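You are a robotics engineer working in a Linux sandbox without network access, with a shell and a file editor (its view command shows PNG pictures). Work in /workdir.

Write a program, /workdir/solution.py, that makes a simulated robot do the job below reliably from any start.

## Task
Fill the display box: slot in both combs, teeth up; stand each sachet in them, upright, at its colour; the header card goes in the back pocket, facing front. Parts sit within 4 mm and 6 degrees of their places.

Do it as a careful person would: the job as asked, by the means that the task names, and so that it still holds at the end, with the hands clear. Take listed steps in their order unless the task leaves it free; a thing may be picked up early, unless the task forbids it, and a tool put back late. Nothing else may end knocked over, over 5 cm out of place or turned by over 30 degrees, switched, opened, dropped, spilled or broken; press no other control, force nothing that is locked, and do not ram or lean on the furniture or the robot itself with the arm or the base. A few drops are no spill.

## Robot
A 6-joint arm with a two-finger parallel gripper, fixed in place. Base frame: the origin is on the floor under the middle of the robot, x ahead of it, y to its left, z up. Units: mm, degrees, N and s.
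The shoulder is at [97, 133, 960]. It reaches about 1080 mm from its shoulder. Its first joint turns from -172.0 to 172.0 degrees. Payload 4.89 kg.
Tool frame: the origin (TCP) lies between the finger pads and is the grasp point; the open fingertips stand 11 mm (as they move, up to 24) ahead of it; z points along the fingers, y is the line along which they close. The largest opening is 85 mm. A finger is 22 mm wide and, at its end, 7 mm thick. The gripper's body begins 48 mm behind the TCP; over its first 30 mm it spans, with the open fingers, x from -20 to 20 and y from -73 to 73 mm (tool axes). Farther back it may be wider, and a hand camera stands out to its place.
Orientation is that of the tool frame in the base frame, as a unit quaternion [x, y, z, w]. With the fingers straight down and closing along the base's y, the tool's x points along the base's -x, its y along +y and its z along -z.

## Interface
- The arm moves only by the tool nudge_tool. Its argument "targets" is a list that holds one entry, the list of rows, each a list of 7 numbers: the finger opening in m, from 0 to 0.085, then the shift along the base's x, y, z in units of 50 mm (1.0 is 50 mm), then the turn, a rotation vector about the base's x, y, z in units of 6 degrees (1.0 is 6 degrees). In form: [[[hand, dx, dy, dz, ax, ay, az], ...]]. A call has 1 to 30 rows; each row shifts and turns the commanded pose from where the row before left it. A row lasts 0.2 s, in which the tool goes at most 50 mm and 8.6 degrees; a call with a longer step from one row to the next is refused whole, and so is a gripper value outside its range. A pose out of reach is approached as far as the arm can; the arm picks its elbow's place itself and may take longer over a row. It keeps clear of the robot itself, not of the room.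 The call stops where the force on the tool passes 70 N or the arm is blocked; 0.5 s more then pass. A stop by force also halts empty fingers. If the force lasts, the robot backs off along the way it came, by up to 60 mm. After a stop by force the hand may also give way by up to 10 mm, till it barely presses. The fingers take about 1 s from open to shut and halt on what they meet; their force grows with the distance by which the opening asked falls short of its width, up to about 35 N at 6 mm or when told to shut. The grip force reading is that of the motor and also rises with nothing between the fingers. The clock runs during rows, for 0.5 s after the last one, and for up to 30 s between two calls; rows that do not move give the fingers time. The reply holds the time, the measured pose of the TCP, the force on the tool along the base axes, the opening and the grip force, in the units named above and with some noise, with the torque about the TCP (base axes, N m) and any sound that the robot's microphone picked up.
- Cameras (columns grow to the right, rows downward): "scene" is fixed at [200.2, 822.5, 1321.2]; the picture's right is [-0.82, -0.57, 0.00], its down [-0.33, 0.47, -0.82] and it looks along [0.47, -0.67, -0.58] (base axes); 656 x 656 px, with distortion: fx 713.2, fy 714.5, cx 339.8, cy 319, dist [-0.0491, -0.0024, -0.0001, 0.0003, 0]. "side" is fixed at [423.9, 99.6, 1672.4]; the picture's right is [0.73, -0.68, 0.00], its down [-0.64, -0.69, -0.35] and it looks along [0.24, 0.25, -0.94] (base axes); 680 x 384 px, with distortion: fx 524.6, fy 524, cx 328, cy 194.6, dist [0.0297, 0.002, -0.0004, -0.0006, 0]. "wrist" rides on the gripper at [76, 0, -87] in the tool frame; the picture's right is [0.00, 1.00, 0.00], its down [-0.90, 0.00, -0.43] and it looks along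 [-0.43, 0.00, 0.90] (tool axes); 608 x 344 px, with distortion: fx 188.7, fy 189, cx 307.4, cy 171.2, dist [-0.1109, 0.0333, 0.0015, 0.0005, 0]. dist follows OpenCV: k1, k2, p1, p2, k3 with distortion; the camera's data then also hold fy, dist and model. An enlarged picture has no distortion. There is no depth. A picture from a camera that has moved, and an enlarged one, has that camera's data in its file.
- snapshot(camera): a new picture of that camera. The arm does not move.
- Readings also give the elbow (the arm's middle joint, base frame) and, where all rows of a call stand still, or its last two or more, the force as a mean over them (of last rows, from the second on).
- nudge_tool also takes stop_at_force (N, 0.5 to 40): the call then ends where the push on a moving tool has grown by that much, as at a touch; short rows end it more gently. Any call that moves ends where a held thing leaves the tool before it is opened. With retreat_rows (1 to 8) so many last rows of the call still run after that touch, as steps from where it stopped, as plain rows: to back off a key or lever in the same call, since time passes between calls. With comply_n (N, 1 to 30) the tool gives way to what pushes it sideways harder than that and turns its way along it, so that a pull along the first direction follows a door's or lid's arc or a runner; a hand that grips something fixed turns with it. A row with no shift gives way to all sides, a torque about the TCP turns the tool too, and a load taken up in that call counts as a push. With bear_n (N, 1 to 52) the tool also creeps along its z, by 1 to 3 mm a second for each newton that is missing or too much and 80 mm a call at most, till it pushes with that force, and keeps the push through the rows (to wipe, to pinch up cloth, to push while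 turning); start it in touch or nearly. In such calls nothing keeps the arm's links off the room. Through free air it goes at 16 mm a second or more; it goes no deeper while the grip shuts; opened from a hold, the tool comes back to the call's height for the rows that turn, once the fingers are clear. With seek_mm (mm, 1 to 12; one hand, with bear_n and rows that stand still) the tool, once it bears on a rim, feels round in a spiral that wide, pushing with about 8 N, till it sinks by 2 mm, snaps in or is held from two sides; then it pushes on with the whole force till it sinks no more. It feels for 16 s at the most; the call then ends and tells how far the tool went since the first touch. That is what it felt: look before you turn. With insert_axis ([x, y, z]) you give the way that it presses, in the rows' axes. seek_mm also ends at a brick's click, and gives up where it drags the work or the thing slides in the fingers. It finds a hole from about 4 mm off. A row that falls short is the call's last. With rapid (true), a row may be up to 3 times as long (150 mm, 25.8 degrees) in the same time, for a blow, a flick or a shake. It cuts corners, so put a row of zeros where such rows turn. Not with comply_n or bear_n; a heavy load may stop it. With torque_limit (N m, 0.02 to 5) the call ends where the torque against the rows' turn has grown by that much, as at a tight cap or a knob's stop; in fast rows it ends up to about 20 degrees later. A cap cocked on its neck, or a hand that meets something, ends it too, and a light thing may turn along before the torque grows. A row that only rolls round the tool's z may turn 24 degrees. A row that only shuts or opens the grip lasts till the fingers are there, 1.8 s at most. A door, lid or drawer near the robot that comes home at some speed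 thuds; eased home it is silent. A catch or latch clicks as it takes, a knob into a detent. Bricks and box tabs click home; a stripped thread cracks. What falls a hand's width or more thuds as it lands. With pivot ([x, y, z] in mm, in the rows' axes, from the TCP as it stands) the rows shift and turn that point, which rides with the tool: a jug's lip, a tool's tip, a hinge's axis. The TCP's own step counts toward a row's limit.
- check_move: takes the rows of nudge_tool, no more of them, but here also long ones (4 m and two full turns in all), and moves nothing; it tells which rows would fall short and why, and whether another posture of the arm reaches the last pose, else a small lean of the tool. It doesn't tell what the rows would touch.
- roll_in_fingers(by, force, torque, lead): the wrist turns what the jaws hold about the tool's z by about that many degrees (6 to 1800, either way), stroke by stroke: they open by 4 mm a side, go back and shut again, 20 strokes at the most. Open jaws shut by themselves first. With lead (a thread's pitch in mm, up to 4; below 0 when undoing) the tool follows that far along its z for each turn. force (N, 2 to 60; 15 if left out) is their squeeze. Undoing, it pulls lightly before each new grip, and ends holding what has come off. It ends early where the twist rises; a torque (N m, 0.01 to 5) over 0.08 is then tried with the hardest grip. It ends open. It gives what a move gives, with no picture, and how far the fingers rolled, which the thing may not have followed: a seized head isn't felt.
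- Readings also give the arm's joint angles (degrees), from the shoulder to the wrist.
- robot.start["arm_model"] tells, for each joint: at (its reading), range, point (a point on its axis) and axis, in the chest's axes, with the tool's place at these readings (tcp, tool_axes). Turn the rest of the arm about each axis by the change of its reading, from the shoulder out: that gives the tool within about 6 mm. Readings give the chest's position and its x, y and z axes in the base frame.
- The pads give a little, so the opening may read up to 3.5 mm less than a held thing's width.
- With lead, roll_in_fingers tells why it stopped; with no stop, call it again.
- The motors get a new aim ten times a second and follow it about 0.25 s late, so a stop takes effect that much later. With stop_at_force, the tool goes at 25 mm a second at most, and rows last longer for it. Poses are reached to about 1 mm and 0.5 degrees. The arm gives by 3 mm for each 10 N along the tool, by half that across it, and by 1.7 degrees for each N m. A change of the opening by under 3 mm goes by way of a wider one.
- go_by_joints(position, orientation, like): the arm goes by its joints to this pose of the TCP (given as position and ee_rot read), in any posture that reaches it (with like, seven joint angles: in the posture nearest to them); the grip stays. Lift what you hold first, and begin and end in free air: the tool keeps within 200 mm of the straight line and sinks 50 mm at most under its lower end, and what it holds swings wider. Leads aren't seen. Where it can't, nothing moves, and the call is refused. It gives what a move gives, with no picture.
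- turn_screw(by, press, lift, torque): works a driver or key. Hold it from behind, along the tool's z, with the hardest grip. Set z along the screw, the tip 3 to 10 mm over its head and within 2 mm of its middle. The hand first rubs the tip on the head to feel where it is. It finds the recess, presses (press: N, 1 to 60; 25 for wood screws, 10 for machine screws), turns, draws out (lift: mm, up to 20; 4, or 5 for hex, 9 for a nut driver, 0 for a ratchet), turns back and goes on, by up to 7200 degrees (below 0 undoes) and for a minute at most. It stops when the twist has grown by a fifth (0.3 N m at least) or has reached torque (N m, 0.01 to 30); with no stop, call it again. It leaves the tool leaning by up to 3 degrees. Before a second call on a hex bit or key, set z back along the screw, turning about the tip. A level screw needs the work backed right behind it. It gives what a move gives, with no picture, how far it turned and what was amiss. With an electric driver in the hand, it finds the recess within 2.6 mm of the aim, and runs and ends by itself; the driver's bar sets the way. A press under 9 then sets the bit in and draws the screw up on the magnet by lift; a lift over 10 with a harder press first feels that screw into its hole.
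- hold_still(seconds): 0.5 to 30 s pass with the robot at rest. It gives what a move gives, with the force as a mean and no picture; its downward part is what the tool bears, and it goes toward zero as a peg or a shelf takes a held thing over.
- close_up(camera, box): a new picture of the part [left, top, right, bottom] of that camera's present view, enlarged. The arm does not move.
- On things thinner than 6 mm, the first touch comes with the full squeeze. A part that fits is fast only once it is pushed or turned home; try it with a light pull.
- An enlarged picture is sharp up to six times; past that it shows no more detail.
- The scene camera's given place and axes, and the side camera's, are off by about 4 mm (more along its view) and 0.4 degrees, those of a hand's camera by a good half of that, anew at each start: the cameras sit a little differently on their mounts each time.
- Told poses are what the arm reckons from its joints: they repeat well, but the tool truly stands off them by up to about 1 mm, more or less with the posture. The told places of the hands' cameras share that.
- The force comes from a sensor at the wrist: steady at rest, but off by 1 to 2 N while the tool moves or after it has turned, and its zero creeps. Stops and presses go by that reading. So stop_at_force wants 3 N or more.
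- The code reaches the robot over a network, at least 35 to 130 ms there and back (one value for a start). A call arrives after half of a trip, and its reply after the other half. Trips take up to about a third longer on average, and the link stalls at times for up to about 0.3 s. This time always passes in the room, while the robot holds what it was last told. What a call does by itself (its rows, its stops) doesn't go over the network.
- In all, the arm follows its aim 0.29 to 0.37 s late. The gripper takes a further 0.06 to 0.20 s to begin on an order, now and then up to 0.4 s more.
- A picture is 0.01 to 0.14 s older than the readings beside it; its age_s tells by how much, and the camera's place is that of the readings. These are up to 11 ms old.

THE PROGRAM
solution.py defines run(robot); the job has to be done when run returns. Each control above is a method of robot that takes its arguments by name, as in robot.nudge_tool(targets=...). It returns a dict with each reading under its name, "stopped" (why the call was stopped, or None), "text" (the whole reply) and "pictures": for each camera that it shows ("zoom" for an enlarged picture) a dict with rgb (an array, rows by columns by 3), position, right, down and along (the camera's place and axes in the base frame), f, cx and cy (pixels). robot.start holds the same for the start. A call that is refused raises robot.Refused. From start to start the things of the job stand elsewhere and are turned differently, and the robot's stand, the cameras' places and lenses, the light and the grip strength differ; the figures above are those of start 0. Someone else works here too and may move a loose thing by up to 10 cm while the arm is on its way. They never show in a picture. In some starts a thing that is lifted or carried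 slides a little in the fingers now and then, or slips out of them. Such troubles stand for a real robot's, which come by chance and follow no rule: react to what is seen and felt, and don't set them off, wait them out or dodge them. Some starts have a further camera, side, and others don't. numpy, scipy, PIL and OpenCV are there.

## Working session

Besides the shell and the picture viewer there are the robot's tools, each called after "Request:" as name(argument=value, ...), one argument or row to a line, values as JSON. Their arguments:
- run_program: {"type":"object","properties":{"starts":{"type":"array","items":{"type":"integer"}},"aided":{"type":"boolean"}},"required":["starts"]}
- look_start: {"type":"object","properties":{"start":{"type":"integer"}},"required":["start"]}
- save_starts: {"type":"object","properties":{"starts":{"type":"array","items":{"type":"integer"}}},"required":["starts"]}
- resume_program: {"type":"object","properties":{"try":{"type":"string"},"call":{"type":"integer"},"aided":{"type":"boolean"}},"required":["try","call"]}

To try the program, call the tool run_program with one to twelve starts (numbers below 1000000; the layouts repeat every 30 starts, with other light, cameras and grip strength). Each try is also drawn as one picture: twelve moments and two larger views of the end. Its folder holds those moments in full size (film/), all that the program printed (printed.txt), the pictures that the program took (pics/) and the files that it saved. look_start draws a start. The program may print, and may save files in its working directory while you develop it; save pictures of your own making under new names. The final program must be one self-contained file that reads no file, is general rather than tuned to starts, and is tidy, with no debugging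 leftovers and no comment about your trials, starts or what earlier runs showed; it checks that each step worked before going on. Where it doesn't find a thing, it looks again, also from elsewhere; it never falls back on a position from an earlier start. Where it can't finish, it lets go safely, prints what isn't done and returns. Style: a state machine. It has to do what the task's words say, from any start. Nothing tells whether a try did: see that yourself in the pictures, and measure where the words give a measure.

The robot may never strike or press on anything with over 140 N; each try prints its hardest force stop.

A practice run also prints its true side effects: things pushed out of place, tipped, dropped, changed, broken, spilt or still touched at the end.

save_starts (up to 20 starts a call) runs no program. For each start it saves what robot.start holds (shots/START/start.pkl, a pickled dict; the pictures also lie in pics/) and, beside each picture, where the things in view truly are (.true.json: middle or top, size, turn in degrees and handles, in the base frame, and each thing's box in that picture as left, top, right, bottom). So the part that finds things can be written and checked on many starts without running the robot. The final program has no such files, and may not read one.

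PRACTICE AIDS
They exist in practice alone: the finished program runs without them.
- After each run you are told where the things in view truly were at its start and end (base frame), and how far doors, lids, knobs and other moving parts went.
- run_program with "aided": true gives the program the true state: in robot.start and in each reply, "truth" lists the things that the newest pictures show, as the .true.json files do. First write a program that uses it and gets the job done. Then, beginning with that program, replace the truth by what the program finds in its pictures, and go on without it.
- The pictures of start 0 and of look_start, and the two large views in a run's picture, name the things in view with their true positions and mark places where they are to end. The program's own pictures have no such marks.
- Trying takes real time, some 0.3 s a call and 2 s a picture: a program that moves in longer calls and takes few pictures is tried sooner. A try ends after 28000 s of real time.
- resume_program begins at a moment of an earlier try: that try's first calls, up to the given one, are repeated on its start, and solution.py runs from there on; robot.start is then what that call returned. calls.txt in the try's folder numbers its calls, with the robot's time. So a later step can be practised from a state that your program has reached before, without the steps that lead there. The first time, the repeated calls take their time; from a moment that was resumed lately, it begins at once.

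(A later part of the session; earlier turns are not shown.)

```bash
cd /workdir; sed -n 300,350p dev/p9_job.py; diff dev_v9/p9_job.py dev/p9_job.py; diff dev_v9/p7_plan.py dev/p7_plan.py; cat dev/build.py; sed -n 1,40p final_v1.py
```

```text
        """Whether a touch came with the part believed over the box. It has slid by that much, which is noted."""
        gap = self.part.corners()[:, 2].min() - self.box.corners()[:, 2].max()
        if gap > EARLY_TOUCH:
            self.part.local = self.part.local @ pose(z=-gap)
        return gap > EARLY_TOUCH

    def over_rack(self, height):
        """The tool pose that holds the part so high over the floor of the slot that it came from."""
        stance = np.eye(4) if self.handling.stance is None else self.handling.stance
        tool = holding(self.handling.origin, height, stance @ inverse(self.part.local), AIR_LEAN)
        if tool is None:
            raise Mishap(f"the rack of the {self.part.name} is out of reach")
        return tool

    def way_in(self):
        tools = placing(self.target, inverse(self.part.local), self.part.shape)
        if tools is None:
            raise Mishap(f"the place of the {self.place.name} is out of reach")
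        return tools

    def let_go(self):
        """Open the fingers a little and draw them off the part."""
        self.arm.set_fingers(self.kind.release)
        self.part.attach(None)
        self.arm.move(shifted(self.arm.aim, 50 * uphill(self.arm.aim)), step=15)

    # -- states

    def find_box(self):
        """Look closely at the next spot where the box may be."""
        spot = next(self.box_spots, None)
        if spot is None:
            return self.report
        view = self.look_around(spot, bearing(spot), 320, 400)
        for candidate in box_candidates([view], spot, 330, TABLE_HEIGHTS, 4.0)[:2]:
            self.box = face_box(candidate, [view])
            if self.box:
                return self.calibrate_camera
        return self.find_box

    def calibrate_camera(self):
        """See the box from several sides to learn how the hand camera really sits."""
        for height in (200, 230):
            views = []
            for turn, pitch in ((180, 0), (120, 35), (60, 35), (0, 0), (90, 0)):
                views.append(self.look_down(self.box.pose[:3, 3], heading(self.front) + turn, height + pitch / 2,
                                            self.box.corners(), pitch))
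                if not pitch:
                    self.search_box(views[-1])
            box = face_box(self.box, views[-2:])
            if box and calibrate(box, views, least=3) and calibrate(box, views, least=4):
11c11
< SEAM_SLIDE, MAX_SLIDE, MAX_PIVOT, EARLY_TOUCH = 20.0, 8.0, 3.0, 2.0
---
> SEAM_REACH, SLIDE_ROOM, MAX_SLIDE, MAX_PIVOT, EARLY_TOUCH = 18.0, 15.0, 8.0, 3.0, 2.0
162c162
<         """Points, in the tool's frame, on the hand and on what it holds."""
---
>         """Points, in the tool's frame, on the hand and on what it holds, also where that would be after a slide."""
165c165
<             points.append(transform(self.part.local, self.part.shape.skin(8.0)))
---
>             points += [transform(self.part.local @ pose(z=-slide), self.part.shape.skin(8.0)) for slide in (0, SLIDE_ROOM)]
280c280
<             self.part.local = grasped @ pose(z=-SEAM_SLIDE)
---
>             self.part.local = grasped @ pose(z=inverse(grasped)[2, 3] - SACHET_SIZE[2] - SEAM_REACH)
10c10
<     depth: float                # of the grasp point under its top
---
>     depths: tuple               # of the grasp point under its top, with the hand upright and at full pitch
28c28
<     COMB: Kind(width=4.0, opening=22.0, release=10.0, holds=tuple(PITCH * np.arange(-3, 4)), depth=-1.0,
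---
>     COMB: Kind(width=4.0, opening=22.0, release=10.0, holds=tuple(PITCH * np.arange(-3, 4)), depths=(-1.0, -1.0),
31,32c31,32
<     SACHET: Kind(width=5.0, opening=22.0, release=8.5, holds=(-15.0, 0.0, 15.0), depth=2.0,
<                  max_pitch=35, side_step=45.0, lifted=104.0, high=118.0, hover=62.0, mouth=FLOOR + COMB_SIZE[2],
---
>     SACHET: Kind(width=5.0, opening=22.0, release=8.5, holds=(-15.0, 0.0, 15.0), depths=(10.0, 2.0),
>                  max_pitch=35, side_step=45.0, lifted=112.0, high=128.0, hover=62.0, mouth=FLOOR + COMB_SIZE[2],
34c34
<     CARD: Kind(width=3.0, opening=50.0, release=9.0, holds=(-55.0, -28.0, 0.0, 28.0, 55.0), depth=10.0,
---
>     CARD: Kind(width=3.0, opening=50.0, release=9.0, holds=(-55.0, -28.0, 0.0, 28.0, 55.0), depths=(10.0, 10.0),
98c98
<     over = shifted(grasp, (kind.depth + FINGERTIP + 16) * Z)
---
>     over = shifted(grasp, (kind.depths[0] + FINGERTIP + 16) * Z)
134c134,135
<         grip = pose(hold, 0, part.shape.size[2] - kind.depth) @ pointing(side, pitch)
---
>         depth = np.interp(abs(pitch), (0, kind.max_pitch), kind.depths)
>         grip = pose(hold, 0, part.shape.size[2] - depth) @ pointing(side, pitch)
import glob,sys,re,os
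os.chdir(os.path.dirname(os.path.abspath(__file__)))
src=''.join(open(f).read().rstrip('\n')+'\n\n\n' for f in sorted(glob.glob('p[0-9]_*.py'))).rstrip('\n')+'\n'
if 'final' not in sys.argv:
    states=re.findall(r'    def (\w+)\(self\):',src[src.index('    # -- states'):])
    states=[s for s in states if re.search(r'self\.%s\b(?!\()'%s,src)]
    src+=open('monitor.py').read().replace('STATES',' '.join(states))
    for extra in sys.argv[1:]: src+=open(extra).read()
open('../solution.py','w').write(src); compile(src,'solution.py','exec'); print(len(src.split('\n')),'lines')
"""Fill the display box with its two combs, the sachets and the header card.

Things are found by colour, then measured by fitting their known shapes to the edges in the
hand camera's pictures. Lengths are in mm and angles in degrees; poses are 4 x 4 matrices.
"""
import itertools
from collections import Counter
from dataclasses import dataclass, replace
from functools import cache, cached_property

import cv2
import numpy as np
from scipy.ndimage import gaussian_filter, gaussian_filter1d, map_coordinates, maximum_filter1d
from scipy.optimize import least_squares
from scipy.spatial.transform import Rotation

# ---------------------------------------------------------------- poses

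X, Y, Z = np.eye(3)


def pose(x=0.0, y=0.0, z=0.0, rx=0.0, ry=0.0, rz=0.0):
    """A shift and a turn given as a rotation vector."""
    matrix = np.eye(4)
    matrix[:3, :3] = cv2.Rodrigues(np.radians([rx, ry, rz]))[0]
    matrix[:3, 3] = x, y, z
    return matrix


def twist(matrix):
    """The six numbers from which pose() makes this matrix."""
    return np.r_[matrix[:3, 3], Rotation.from_matrix(matrix[:3, :3]).as_rotvec(degrees=True)]


def inverse(matrix):
    return np.linalg.inv(matrix)


def transform(matrix, points):
    return np.asarray(points, float) @ matrix[:3, :3].T + matrix[:3, 3]
```

```bash
cd /workdir; cat dev/p5_fallen.py dev/p4_find.py; cat dev/rep3.py | head -70
```

```text
# ---------------------------------------------------------------- finding a sachet that has fallen
# The views vote, cell by cell of the space, for colour that no known thing explains. A plate
# of the label's size is fitted to the votes, and then the whole sachet to its edges.

CELL, FALL_HEIGHT = 5.0, 160.0
TO_MIDDLE, TO_LABEL = pose(z=SACHET_SIZE[2] / 2), pose(z=(SACHET_SIZE[2] + LABEL_FOOT) / 2)
ON_LABEL = grid(np.linspace(-37, 37, 6), 0, np.linspace(-22, 22, 4))
OFF_LABEL = np.r_[grid((-50, 50), 0, np.linspace(-22, 22, 4)), grid(np.linspace(-37, 37, 5), 0, (-35, 35))]


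def explained(view, colour, bodies):
    """One where the view shows that colour on a known thing."""
    mask = np.zeros(view.rgb.shape[:2], np.float32)
    for body in bodies:
        if body.shape is BOX:
            xs = (body.colour.index(colour) - 1) * STRIPE + np.arange(-34, 35, 2)
            points = np.r_[grid(xs, np.arange(*INNER_Y, 2), FLOOR), grid(xs, -BOX_HALF_Y, np.arange(0, RIM, 2))]
        elif colour == ("green" if body.shape is CARD else body.colour):
            points = body.shape.skin(3.0)
        else:
            continue
        points = transform(body.pose, points)
        columns, rows = view.project(points[view.shows(points, bodies, body)]).astype(int).T
        mask[rows, columns] = 1.0
    return cv2.dilate(mask, np.ones((7, 7)))


def votes_for(colour, points, views, bodies):
    """From 1 where all views show unexplained colour to -1 where none shows the colour; hidden points count as 0."""
    votes = np.zeros(len(points))
    for view in views:
        shade = cv2.morphologyEx(view.colours[colour], cv2.MORPH_CLOSE, np.ones((11, 11)))
        evidence = shade * (2 - 0.85 * explained(view, colour, bodies)) - 1
        seen = view.shows(points, bodies)
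        columns, rows = np.round(view.project(points[seen])).astype(int).T
        votes[seen] += evidence[rows, columns] / len(views)
    return votes


def label_poses(votes, cells, count):
    """Poses of the label that the votes favour: unlike ones among random trials, each bettered by trials round it."""
    def ranked(middles, turns):
        on, off = (map_coordinates(votes, np.moveaxis(middles[:, None] + offsets - cells[0], -1, 0) / CELL, order=1, cval=-1.0)
                   for offsets in (np.einsum("nij,pj->npi", turns.as_matrix(), points) for points in (ON_LABEL, OFF_LABEL)))
        ranks = np.argsort(0.6 * off.mean(axis=1) - on.mean(axis=1))
        return middles[ranks], turns[ranks]

    random = np.random.default_rng(0)
    likely = np.maximum(gaussian_filter(np.maximum(votes, 0) ** 2, 1.5), 1e-6).ravel() ** 2
    middles, turns = ranked(cells[random.choice(len(cells), 60000, p=likely / likely.sum())],
                            Rotation.from_quat(random.normal(size=(60000, 4))))
    for _ in range(count):
        tried = middles[:1], turns[:1]
        for spread in (7.0, 5.0, 4.0, 3.0, 2.0, 1.0):
            parents = np.arange(1500) % min(len(tried[0]), 15)
            scatter = random.normal(0, spread, (2, len(parents), 3))
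            tried = ranked(tried[0][parents] + scatter[0] / 2, Rotation.from_rotvec(scatter[1], degrees=True) * tried[1][parents])
        yield pose(*tried[0][0], *tried[1][0].as_rotvec(degrees=True))
        unlike = (np.linalg.norm(middles - middles[0], axis=1) > 25) | (np.abs(turns.apply(Y) @ turns[0].apply(Y)) < 0.9)
        middles, turns = middles[unlike], turns[unlike]


def find_fallen(colour, guess, views, centre, radius, bodies):
    """The likeliest pose of a sachet, at the guess or within radius of the centre on the table, and how well it fits."""
    steps, heights = np.arange(-radius, radius, CELL), np.arange(0, FALL_HEIGHT, CELL)
    cells = grid(steps, steps, heights) + centre
    votes = votes_for(colour, cells, views, bodies).reshape(len(steps), len(steps), len(heights))
    searches, fitted = [(6, 5, 6, 0, 5, 0), (0, 6, 3, 8, 0, 5), (3, 2, 3, 3, 3, 2)], {}
    for label in itertools.chain([guess @ TO_LABEL], label_poses(votes, cells, 6)):
        for turn in (0, 180):
            sachet = Body(f"{colour} sachet", LOOSE_SACHET, label @ pose(ry=turn) @ inverse(TO_LABEL), colour)
            agreement = fit_edges(sachet, views, bodies, searches, (8, 8, 8, 8, 8, 8))
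            agreement *= ramp(colour_match(sachet, views, bodies), 0.0, 0.7) * min(1.0, 1.1 + 0.3 * sachet.pose[2, 2])
            known = any(max(misplacement(sachet, body.pose)) < 8 for body in bodies)
            sunk = sachet.corners()[:, 2].min() < centre[2] - 8
            fitted[sachet] = 0.0 if known or sunk else agreement + 0.1 * (max(misplacement(sachet, guess)) < 8)
        if max(fitted.values()) > SURE_FIT + 0.05:
            break
    sachet = max(fitted, key=fitted.get)
    return sachet.pose, fitted[sachet]
# ---------------------------------------------------------------- finding by colour
# A pattern lists (colour, weight, points): where a thing shows that colour, and, with a
# weight below zero, where round it the colour has to end.

FAIR_FIT, SURE_FIT = 0.6, 0.8


def ramp(values, zero, one):
    return np.clip((values - zero) / (one - zero), 0, 1)


def colour_maps(rgb):
    """How well each pixel fits each of the colours that the things have."""
    hue, saturation, value = cv2.split(cv2.cvtColor(cv2.GaussianBlur(rgb, (0, 0), 0.8) / 255, cv2.COLOR_RGB2HSV))
    hue = wrapped(hue - 60) + 60
    maps = {
        "green": ramp(hue, 59, 80) * ramp(hue, 190, 170) * ramp(saturation, 0.12, 0.25),
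        "yellow": ramp(hue, 22, 30) * ramp(hue, 76, 64) * ramp(saturation + hue / 70, 1.22, 1.36),
        "red": ramp(hue, -30, -15) * ramp(hue, 21, 11) * ramp(saturation, 0.42, 0.58),
        "white": ramp(saturation, 0.28, 0.15) * ramp(value, 0.4, 0.7),
    }
    maps["print"] = np.maximum.reduce([maps[colour] for colour in COLOURS])
    return maps


def box_pattern(stripes):
    ys = MIDDLE_Y + np.linspace(-1, 1, 5) * (STRIPE_HALF_Y - 7)
    xs = np.linspace(-1, 1, 3) * (STRIPE / 2 - 6)
    pattern = [(colour, 1 / 3, grid(k * STRIPE + xs, ys, FLOOR)) for k, colour in enumerate(stripes, -1)]
    ring = np.r_[grid(np.array([-1, 1]) * (1.5 * STRIPE + 7), ys, FLOOR),
                 grid(np.linspace(-80, 80, 6), MIDDLE_Y + np.array([-1, 1]) * (STRIPE_HALF_Y + 8), FLOOR)]
    return pattern + [("print", -0.7, ring)]


def comb_pattern():
    teeth, top = (np.arange(SLOTS + 1) - SLOTS / 2) * PITCH, COMB_SIZE[2]
    beyond = grid(np.array([-1, 1]) * (teeth[-1] + PITCH), 0, top)
    return [("white", 1.0, grid(teeth, 0, top)), ("white", -0.8, grid(teeth, (-11, 11), top)),
            ("white", -0.2, grid(teeth[1:] - PITCH / 2, 0, top)), ("white", -0.2, beyond)]


def sheet_pattern(colour, half_length, top, depths):
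    """An upright sheet whose colour reaches its upper edge, and is bare of print at two depths under it."""
    xs = np.linspace(-1, 1, 7) * (half_length - depths[0])
    upper, lower = top - np.array(depths)
    beyond = grid(np.array([-1, 1]) * (half_length + 6), 0, (upper, lower))
    return [(colour, 0.65, grid(xs, 0, upper)), (colour, 0.35, grid(xs, 0, lower)),
            (colour, -0.6, grid(xs, 0, top + 9)), (colour, -0.4, beyond)]


def pattern_of(body):
    if body.shape is BOX:
        return box_pattern(body.colour)
    if body.shape is COMB:
        return comb_pattern()
    if body.shape is CARD:
        return sheet_pattern("green", CARD_SIZE[0] / 2, CARD_SIZE[2], (12, 48))
    return sheet_pattern(body.colour, LABEL_HALF, SACHET_SIZE[2], (6, 36))


def colour_at(views, colour, points):
    """The mean over the views of a colour at an array of points; zero where no view shows one."""
    total, count = np.zeros((2, *points.shape[:-1]), np.float32)
    for view in views:
        pixels = view.project(points)
        valid = view.sample(view.uncovered, pixels)
        total += valid * view.sample(view.colours[colour], pixels)
        count += valid
    return total / np.maximum(count, 1.0)


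def candidates(pattern, views, centre, radius, yaws, cell=2.0, count=1):
    """The best (score, pose) of a pattern that stands level with the centre, within radius of it."""
    half = int(radius / cell)
    margin = int(max(np.linalg.norm(points[:, :2], axis=1).max() for _, _, points in pattern) / cell) + 2
    steps = np.arange(-half - margin, half + margin + 1) * cell
    plane = (grid(steps, steps, 0) + centre).reshape(len(steps), len(steps), 3)
    layers = {(colour, z): None for colour, _, points in pattern for z in points[:, 2]}
    layers = {(colour, z): colour_at(views, colour, plane + z * Z) for colour, z in layers}
    size = 2 * half + 1
    best, best_yaw = np.full((2, size, size), -1.0, np.float32)
    for yaw in yaws:
        score = np.zeros((size, size), np.float32)
        for colour, weight, points in pattern:
            cells = np.round(transform(pose(rz=yaw), points)[:, :2] / cell).astype(int) + margin
            score += weight / len(points) * sum(layers[colour, z][i:i + size, j:j + size]
                                                for (i, j), z in zip(cells, points[:, 2]))
        best_yaw[score > best] = yaw
        best = np.maximum(best, score)
    peaks = np.argwhere((best == cv2.dilate(best, np.ones((9, 9)))) & (best > 0.1))
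    peaks = sorted(peaks, key=lambda peak: -best[tuple(peak)])[:count]
    return [(float(best[i, j]), pose(*plane[i + margin, j + margin], 0, 0, best_yaw[i, j])) for i, j in peaks]


def colour_match(body, views, others):
    """The share of the body's visible coloured points that show their colour."""
    matches = []
    for view, (colour, weight, points) in itertools.product(views, pattern_of(body)):
        points = transform(body.pose, points)
        points = points[view.shows(points, [other for other in others if other is not body])]
        if weight > 0 and len(points):
            matches.extend(view.sample(view.colours[colour], view.project(points)[None])[0])
    return float(np.mean(matches)) if matches else 0.0


def measure(body, views, others, slack=4.0):
    """Refit a body that stands within slack of where it is believed; return how well it fits, zero if it is not there."""
    believed = body.pose
    turn = np.degrees(slack / (body.shape.size[0] / 2))
    search = (slack, slack, 0, 0, 0, turn)
    if body.shape is BOX:
        agreement = fit_edges(body, views, others, [search], np.array([slack, slack, 1, 0, 0, turn]) / 8)
        there = agreement > 0.62
    elif body.shape is COMB:
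        agreement = fit_edges(body, views, others, [search], (slack, slack, 1.0, 0.7, 0.2, turn))
        there = agreement > 0.5
    else:
        searches = [(slack, slack + 4, 0, 5, 0, turn), (1.5, 1.5, 1.5, 3, 0, 0.8)]
        agreement = fit_edges(body, views, others, searches, (slack, slack + 4, 1.0, 3.0, 0.2, turn))
        there = agreement > 0.4 and colour_match(body, views, others) > 0.2
    if not there:
        body.pose = believed
    return agreement * there


def locate(part, views, others):
    """Measure a part from where it is believed and, unless that is a sure fit, from spots round there."""
    believed, fits = part.pose, []
    for shift in ((0, 0), *itertools.product((-6, 6), (-8, 0, 8))):
        part.pose = believed @ pose(*shift)
        fits.append((measure(part, views, others, 5.0), part.pose))
        if fits[-1][0] > SURE_FIT:
            break
    agreement, best = max(fits, key=lambda fit: fit[0])
    part.pose = best if agreement else believed
    return agreement


def stripe_orders():
    return [COLOURS[k:] + COLOURS[:k] for k in range(len(COLOURS))]


def box_candidates(views, centre, radius, heights, cell, count=1):
    """Boxes whose floor stripes would explain the views, the likeliest first."""
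    found = [(score, Body("display box", BOX, matrix, stripes))
             for stripes, height in itertools.product(stripe_orders(), heights)
             for score, matrix in candidates(box_pattern(stripes), views, np.r_[centre[:2], height], radius,
                                             np.arange(0, 360, 1.25 * cell), cell, count)]
    return [box for score, box in sorted(found, key=lambda entry: -entry[0]) if score > 0.45]


def face_box(box, views):
    """The box fitted to its edges, either way round, or None if neither way fits."""
    about_stripes = pose(0, MIDDLE_Y, 0, rz=180) @ pose(0, -MIDDLE_Y, 0)
    options = [box, Body(box.name, BOX, box.pose @ about_stripes, box.colour[::-1])]
    searches = [(8, 8, 0, 0, 0, 4), (3, 3, 14, 0, 0, 0), (3, 3, 2, 0, 0, 1)]
    agreements = [np.mean([fit_edges(option, [view], [], searches, (8, 8, 10, 0, 0, 4)) for view in views])
                  for option in options]
    return options[np.argmax(agreements)] if max(agreements) > 0.5 else None


def face_card(card, views, others):
    """Turn the card's frame so that its print faces -y; return whether a face was seen well enough."""
    lettering = grid(np.linspace(-55, 55, 56), 0, np.linspace(0.45, 0.9, 25) * CARD_SIZE[2])
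    points, vote = transform(card.pose, lettering), 0.0
    for view in views:
        eye = transform(inverse(card.pose), view.pose[:3, 3]) - lettering.mean(axis=0)
        seen = view.shows(points, [other for other in others if other is not card])
        if abs(eye[1]) > 0.25 * norm(eye) and seen.mean() > 0.7:
            shade = np.log(view.sample(view.rgb, view.project(points).reshape(56, 25, 2)).mean(axis=2) + 10)
            detail = (shade - cv2.GaussianBlur(shade, (0, 0), 3)).ravel()[seen].std()
            vote += -eye[1] / norm(eye) * np.clip(np.log(detail / 0.09), -1, 1)
    if vote < 0:
        card.pose = card.pose @ pose(rz=180)
    return abs(vote) > 0.1


def overlaps(part, others):
    length, _, height = part.shape.size
    points = transform(part.pose, grid(np.linspace(-0.4, 0.4, 15) * length, 0, (RACK_TOP, height - 10)))
    return any(body.distance(points) < 6 for body in others)


def find_standing(shape, colour, wanted, views, centre, radius, others):
    """Up to so many parts of one sort that stand in racks and are not among the others, the surest first."""
    name = {COMB: "comb", CARD: "header card"}.get(shape, f"{colour} sachet")
    pattern, fitted = pattern_of(Body(name, shape, None, colour)), {}
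    for score, matrix in candidates(pattern, views, centre, radius, np.arange(0, 180, 3), count=wanted + 6):
        part = Body(name, shape, matrix, colour)
        if score > 0.3 and not overlaps(part, others):
            agreement = measure(part, views, [*others, *fitted], 14.0 if shape is CARD else 8.0)
            if agreement > 0.5 and (shape is not CARD or face_card(part, views, others)):
                fitted[part] = agreement + colour_match(part, views, others)
    found = []
    for part in sorted(fitted, key=fitted.get, reverse=True):
        if not overlaps(part, [*others, *found]):
            found.append(part)
    return found[:wanted]
import sys,glob
for f in sorted(glob.glob('/workdir/runs/%s_start*/log.txt'%sys.argv[1])):
    L=open(f).read().split('\n')
    print(f.split('/')[3][9:],[l for l in L if l.startswith('TRUE')][-1][:110] if any(l.startswith('TRUE') for l in L) else '','|',' ; '.join(l[6:75] for l in L if l.startswith('PRINT') and 'is filled' not in l)[:600], 'TRACEBACK' if any('Traceback' in l for l in L) else '')
```

```bash
cd /workdir; ls runs | sed 's/_start.*//' | uniq -c | tr '\n' ' '; echo; for r in 020 021 022 023 024 025 026 027 028 029 030 031 032 033 034 035 036 037 038; do echo "== $r: $(ls -d runs/${r}_start* 2>/dev/null | wc -l) starts"; python3 dev/rep3.py $r | grep -v "TRUE OK" | grep -iv "true: *ok" | cut -c1-210 | head -4; done
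```

```text
      1 002       1 004       1 005       1 006       1 007       8 008       1 009       4 010       4 011      12 012      12 013      12 014      12 015       2 016      12 017      12 018      10 019       2 020       1 021       1 022       1 023       8 024       8 025       8 026      10 027      12 028       8 029       8 030      12 031      12 033       3 034      10 035      12 036       3 037      12 038       8 039 
== 020: 2 starts
101 TRUE BAD [23.  2.] ['yellow sachet in slot 6 [-0.2 23.   0. ] 0/0'] | the green sachet slid in the fingers ; approach: the yellow sachet is not where it was ; approach: the yellow sachet is not where it was
104 TRUE ok [1.8 3. ] [] |  
== 021: 1 starts
== 022: 1 starts
== 023: 1 starts
== 024: 8 starts
101  | Not done: header card 
106  | Not done: header card 
110  | Not done: header card 
111  | Not done: header card 
== 025: 8 starts
101 TRUE ok [2.2 2. ] [] | injected 14 ; the header card slid in the fingers ; the header card caught on the way in ; the header card caught on the way in ; the header card caught on the way in 
103 TRUE ok [2.4 2. ] [] | injected 11 
105 TRUE ok [1.6 1.4] [] | injected 15 
106 TRUE ok [0.9 1. ] [] | injected 22 
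== 026: 8 starts
120 TRUE BAD [41.2 90. ] ['green sachet in slot 2 [-0.2 22.1  0. ] 0/0', 'green sachet in slot 3 [-25.   -9.6  -7. | dropped at row 6 of 10 ; carry: the held thing left the tool ; the green sachet caught on the
121 TRUE BAD [42.  5.] ['green sachet in slot 1 [  0.8 -22.7   0. ] 5/0', 'green sachet in slot 3 [ 0.8 20.1  0. ] | dropped at row 4 of 7 ; carry: the held thing left the tool ; the green sachet caught on the 
122 TRUE BAD [22.4  5.1] ['green sachet in slot 3 [ 0.6 22.4  0. ] 0/-1', 'yellow sachet in slot 5 [ 0.5 19.9  0.  | dropped at row 0 of 8 ; carry: the held thing left the tool ; dropped at row 0 of 8 ; carry: 
123 TRUE BAD [98.8 51. ] ['green sachet in slot 1 [  1.5 -20.7   0. ] 0/1', 'green sachet in slot 3 [ 1.5 22.1  0. | dropped at row 1 of 7 ; carry: the held thing left the tool ; approach: the green sachet is n
== 027: 10 starts
120 TRUE BAD [ 41.2 106. ] ['green sachet in slot 3 [-16.7 -12.7   7. ] 64/0', 'yellow sachet in slot 4 [-26.6 -31 | lift: the comb is not between the fingers ; dropped at row 0 of 10 ; carry: the held thing le
121 TRUE BAD [253.9  90. ] ['green sachet in slot 2 [-0.5 21.9  0. ] 0/1', 'green sachet in slot 3 [-7.4 -1.6 -7.  | dropped at row 6 of 10 ; carry: the held thing left the tool ; found nothing ; the green sach
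122 TRUE BAD [224.3  40. ] ['green sachet in slot 3 [ 1.3 23.1  0. ] 5/0', 'yellow sachet in slot 4 [-0.8 23.3 15. | dropped at row 1 of 8 ; carry: the held thing left the tool ; found nothing ; approach: no gr
123 TRUE BAD [222.7   4.5] ['green sachet in slot 3 [ 0.8 21.5  0. ] 3/0', 'yellow sachet in slot 5 [ 0.7 23.1  0. | dropped at row 2 of 7 ; carry: the held thing left the tool ; found [506.6 552.9 787.9] yaw 3
== 028: 12 starts
140 TRUE ok [1.8 3. ] [] | the green sachet slid in the fingers 
141 TRUE ok [2.3 3. ] [] | the header card caught on the way in 
142 TRUE ok [1.8 3. ] [] | the header card caught on the way in ; the header card caught on the way in 
143 TRUE ok [2.5 1. ] [] | the red sachet slid in the fingers 
== 029: 8 starts
0  | round 0 waiting 9 fallen 0 ; carry: the held thing left the tool ; found 0.21 [494.3 505.9 848.3] yaw 86 tilt 63 lean 46 z [798. 899.] e ; found 0.28 [495.1 528.8 779.1] yaw 27 tilt 66 lean 65 z [756. 802.
13  | round 0 waiting 9 fallen 0 ; carry: the held thing left the tool ; found 0.95 [646.3 376.5 744.1] yaw 114 tilt 56 lean 56 z [719. 769.]  ; rescue open 85 at [37.3 18.3 40. ] tilt 47/55 slot [670.  512.9] 
17  | round 0 waiting 9 fallen 0 ; carry: the held thing left the tool ; found 0.88 [659.8  94.7 761.5] yaw 110 tilt 1 lean 1 z [721. 802.] er ; rescue open 22 at [ 0.  0. 78.] tilt 1/0 slot [853.4 189.7] cpu 1
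22  | round 0 waiting 9 fallen 0 ; carry: the held thing left the tool ; found 0.96 [532.4 528.1 740.5] yaw 34 tilt 66 lean 66 z [721. 760.] e ; rescue None cpu 2 ; the fingers have no way to the fallen green s
== 030: 8 starts
31 TRUE BAD [22.  3.] ['yellow sachet in slot 6 [ 0.4 22.   0. ] 0/0', 'red sachet in slot 9 [-0.1 21.1  0. ] 0/0 | carry: dropped ; carry: dropped ; found 0.85 [519.5 501.1 738.7] yaw 42 tilt 113 lean 67 z [72
34 TRUE BAD [21.3  1. ] ['red sachet in slot 9 [-0.7 21.3  0. ] 0/0'] | carry: dropped ; carry: dropped ; carry: dropped ; carry: dropped ; found 0.96 [662.  375.2 760.1] yaw 60 tilt 87 lean 78 z [744. 776.] e 
37 TRUE BAD [43.1  2.2] ['yellow sachet in slot 6 [ 1.2 21.4  0. ] 2/-1', 'red sachet in slot 8 [-0.9 21.7  0. ]  | carry: dropped ; carry: dropped ; found 0.89 [760.1 156.2 788.3] yaw 58 tilt 0 lean 0 z [748. 
40 TRUE BAD [250.7 127.3] ['red sachet in slot 8 [-8.4  2.2 17. ] 90/-90', 'red sachet in slot 9 [-8.4 23.6 17. ] | carry: dropped ; carry: dropped ; carry: dropped ; carry: dropped ; found 0.52 [482.3 490.1 76
== 031: 12 starts
185 TRUE ok [3.2 5. ] [] |  
191 TRUE ok [2.2 5. ] [] |  
193  | find_box: there is no free way for the hand ; find_box: there is no free way for the hand ; find_box: there is no free way for the hand ; find_box: there is no free way for the hand ; find_box: there is 
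198  | find_box: there is no free way for the hand ; find_box: there is no free way for the hand ; find_box: there is no free way for the hand ; find_box: there is no free way for the hand ; find_box: there is 
== 032: 0 starts
== 033: 12 starts
152 TRUE ok [2. 1.] [] |  
153 TRUE ok [3.2 3. ] [] |  
154 TRUE ok [1.9 1. ] [] |  
155 TRUE ok [2.3 2. ] [] | the header card caught on the way in ; the header card caught on the way in ; the header card slid in the fingers 
== 034: 3 starts
13 TRUE ok [2.6 1.4] [] |  
16 TRUE ok [2.6 3. ] [] | lift: the yellow sachet is not between the fingers 
18 TRUE ok [2. 2.] [] |  
== 035: 10 starts
101 TRUE ok [2.2 5. ] [] |  
121 TRUE ok [1.5 1. ] [] | lift: the yellow sachet is not between the fingers 
125 TRUE ok [2.5 5. ] [] | carry: stopped in row 8: the held thing left the tool; the commanded  ; found 0.15 [696.7 347.  768.2] yaw 90 tilt 160 lean 16 z [718. 819.]  ; found 0.93 [685.5 354.5 736.7] yaw 127 
145 TRUE ok [2. 3.] [] |  
== 036: 12 starts
== 037: 3 starts
206 TRUE ok [1.6 0. ] [] | lift: the red sachet is not between the fingers 
208 TRUE ok [2. 1.] [] |  
211 TRUE ok [2.8 0. ] [] |  
== 038: 12 starts
1 TRUE ok [1.7 4.1] [] |  
101 TRUE ok [2.2 4. ] [] |  
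140 TRUE ok [2. 1.] [] |  
143 TRUE ok [2.2 3. ] [] |  
```

```bash
cd /workdir/dev && python3 build.py final && cp -r /workdir/dev /workdir/dev_v10 && cp /workdir/solution.py /workdir/final_v2.py && cat finals.py
```

```text
1802 lines
import re,glob,sys,numpy as np
rows=[]
for a in sys.argv[1:]:
  for f in glob.glob('/workdir/runs/%s_*/log.txt'%a):
    for l in open(f):
        m=re.match(r'  final (.*) \[(.*)\] tilt (\S+) yaw (\S+)',l)
        if m: rows.append((f[14:-8],m.group(1),np.array(m.group(2).split(),float),float(m.group(3)),float(m.group(4))))
for kind in ('comb','sachet','card'):
    R=[r for r in rows if kind in r[1] and np.linalg.norm(r[2])<12]
    E=np.array([r[2] for r in R]); T=np.array([r[3] for r in R])
    print(kind,len(R),'mean',E.mean(0).round(2),'sd',E.std(0).round(2),'max',np.abs(E).max(0),'tilt hist',np.bincount(T.astype(int)))
    for r in sorted(R,key=lambda r:-np.linalg.norm(r[2]))[:(8 if kind=='sachet' else 3)]: print('    ',r[0],r[1],r[2],round(np.linalg.norm(r[2]),1),r[3],r[4])
```

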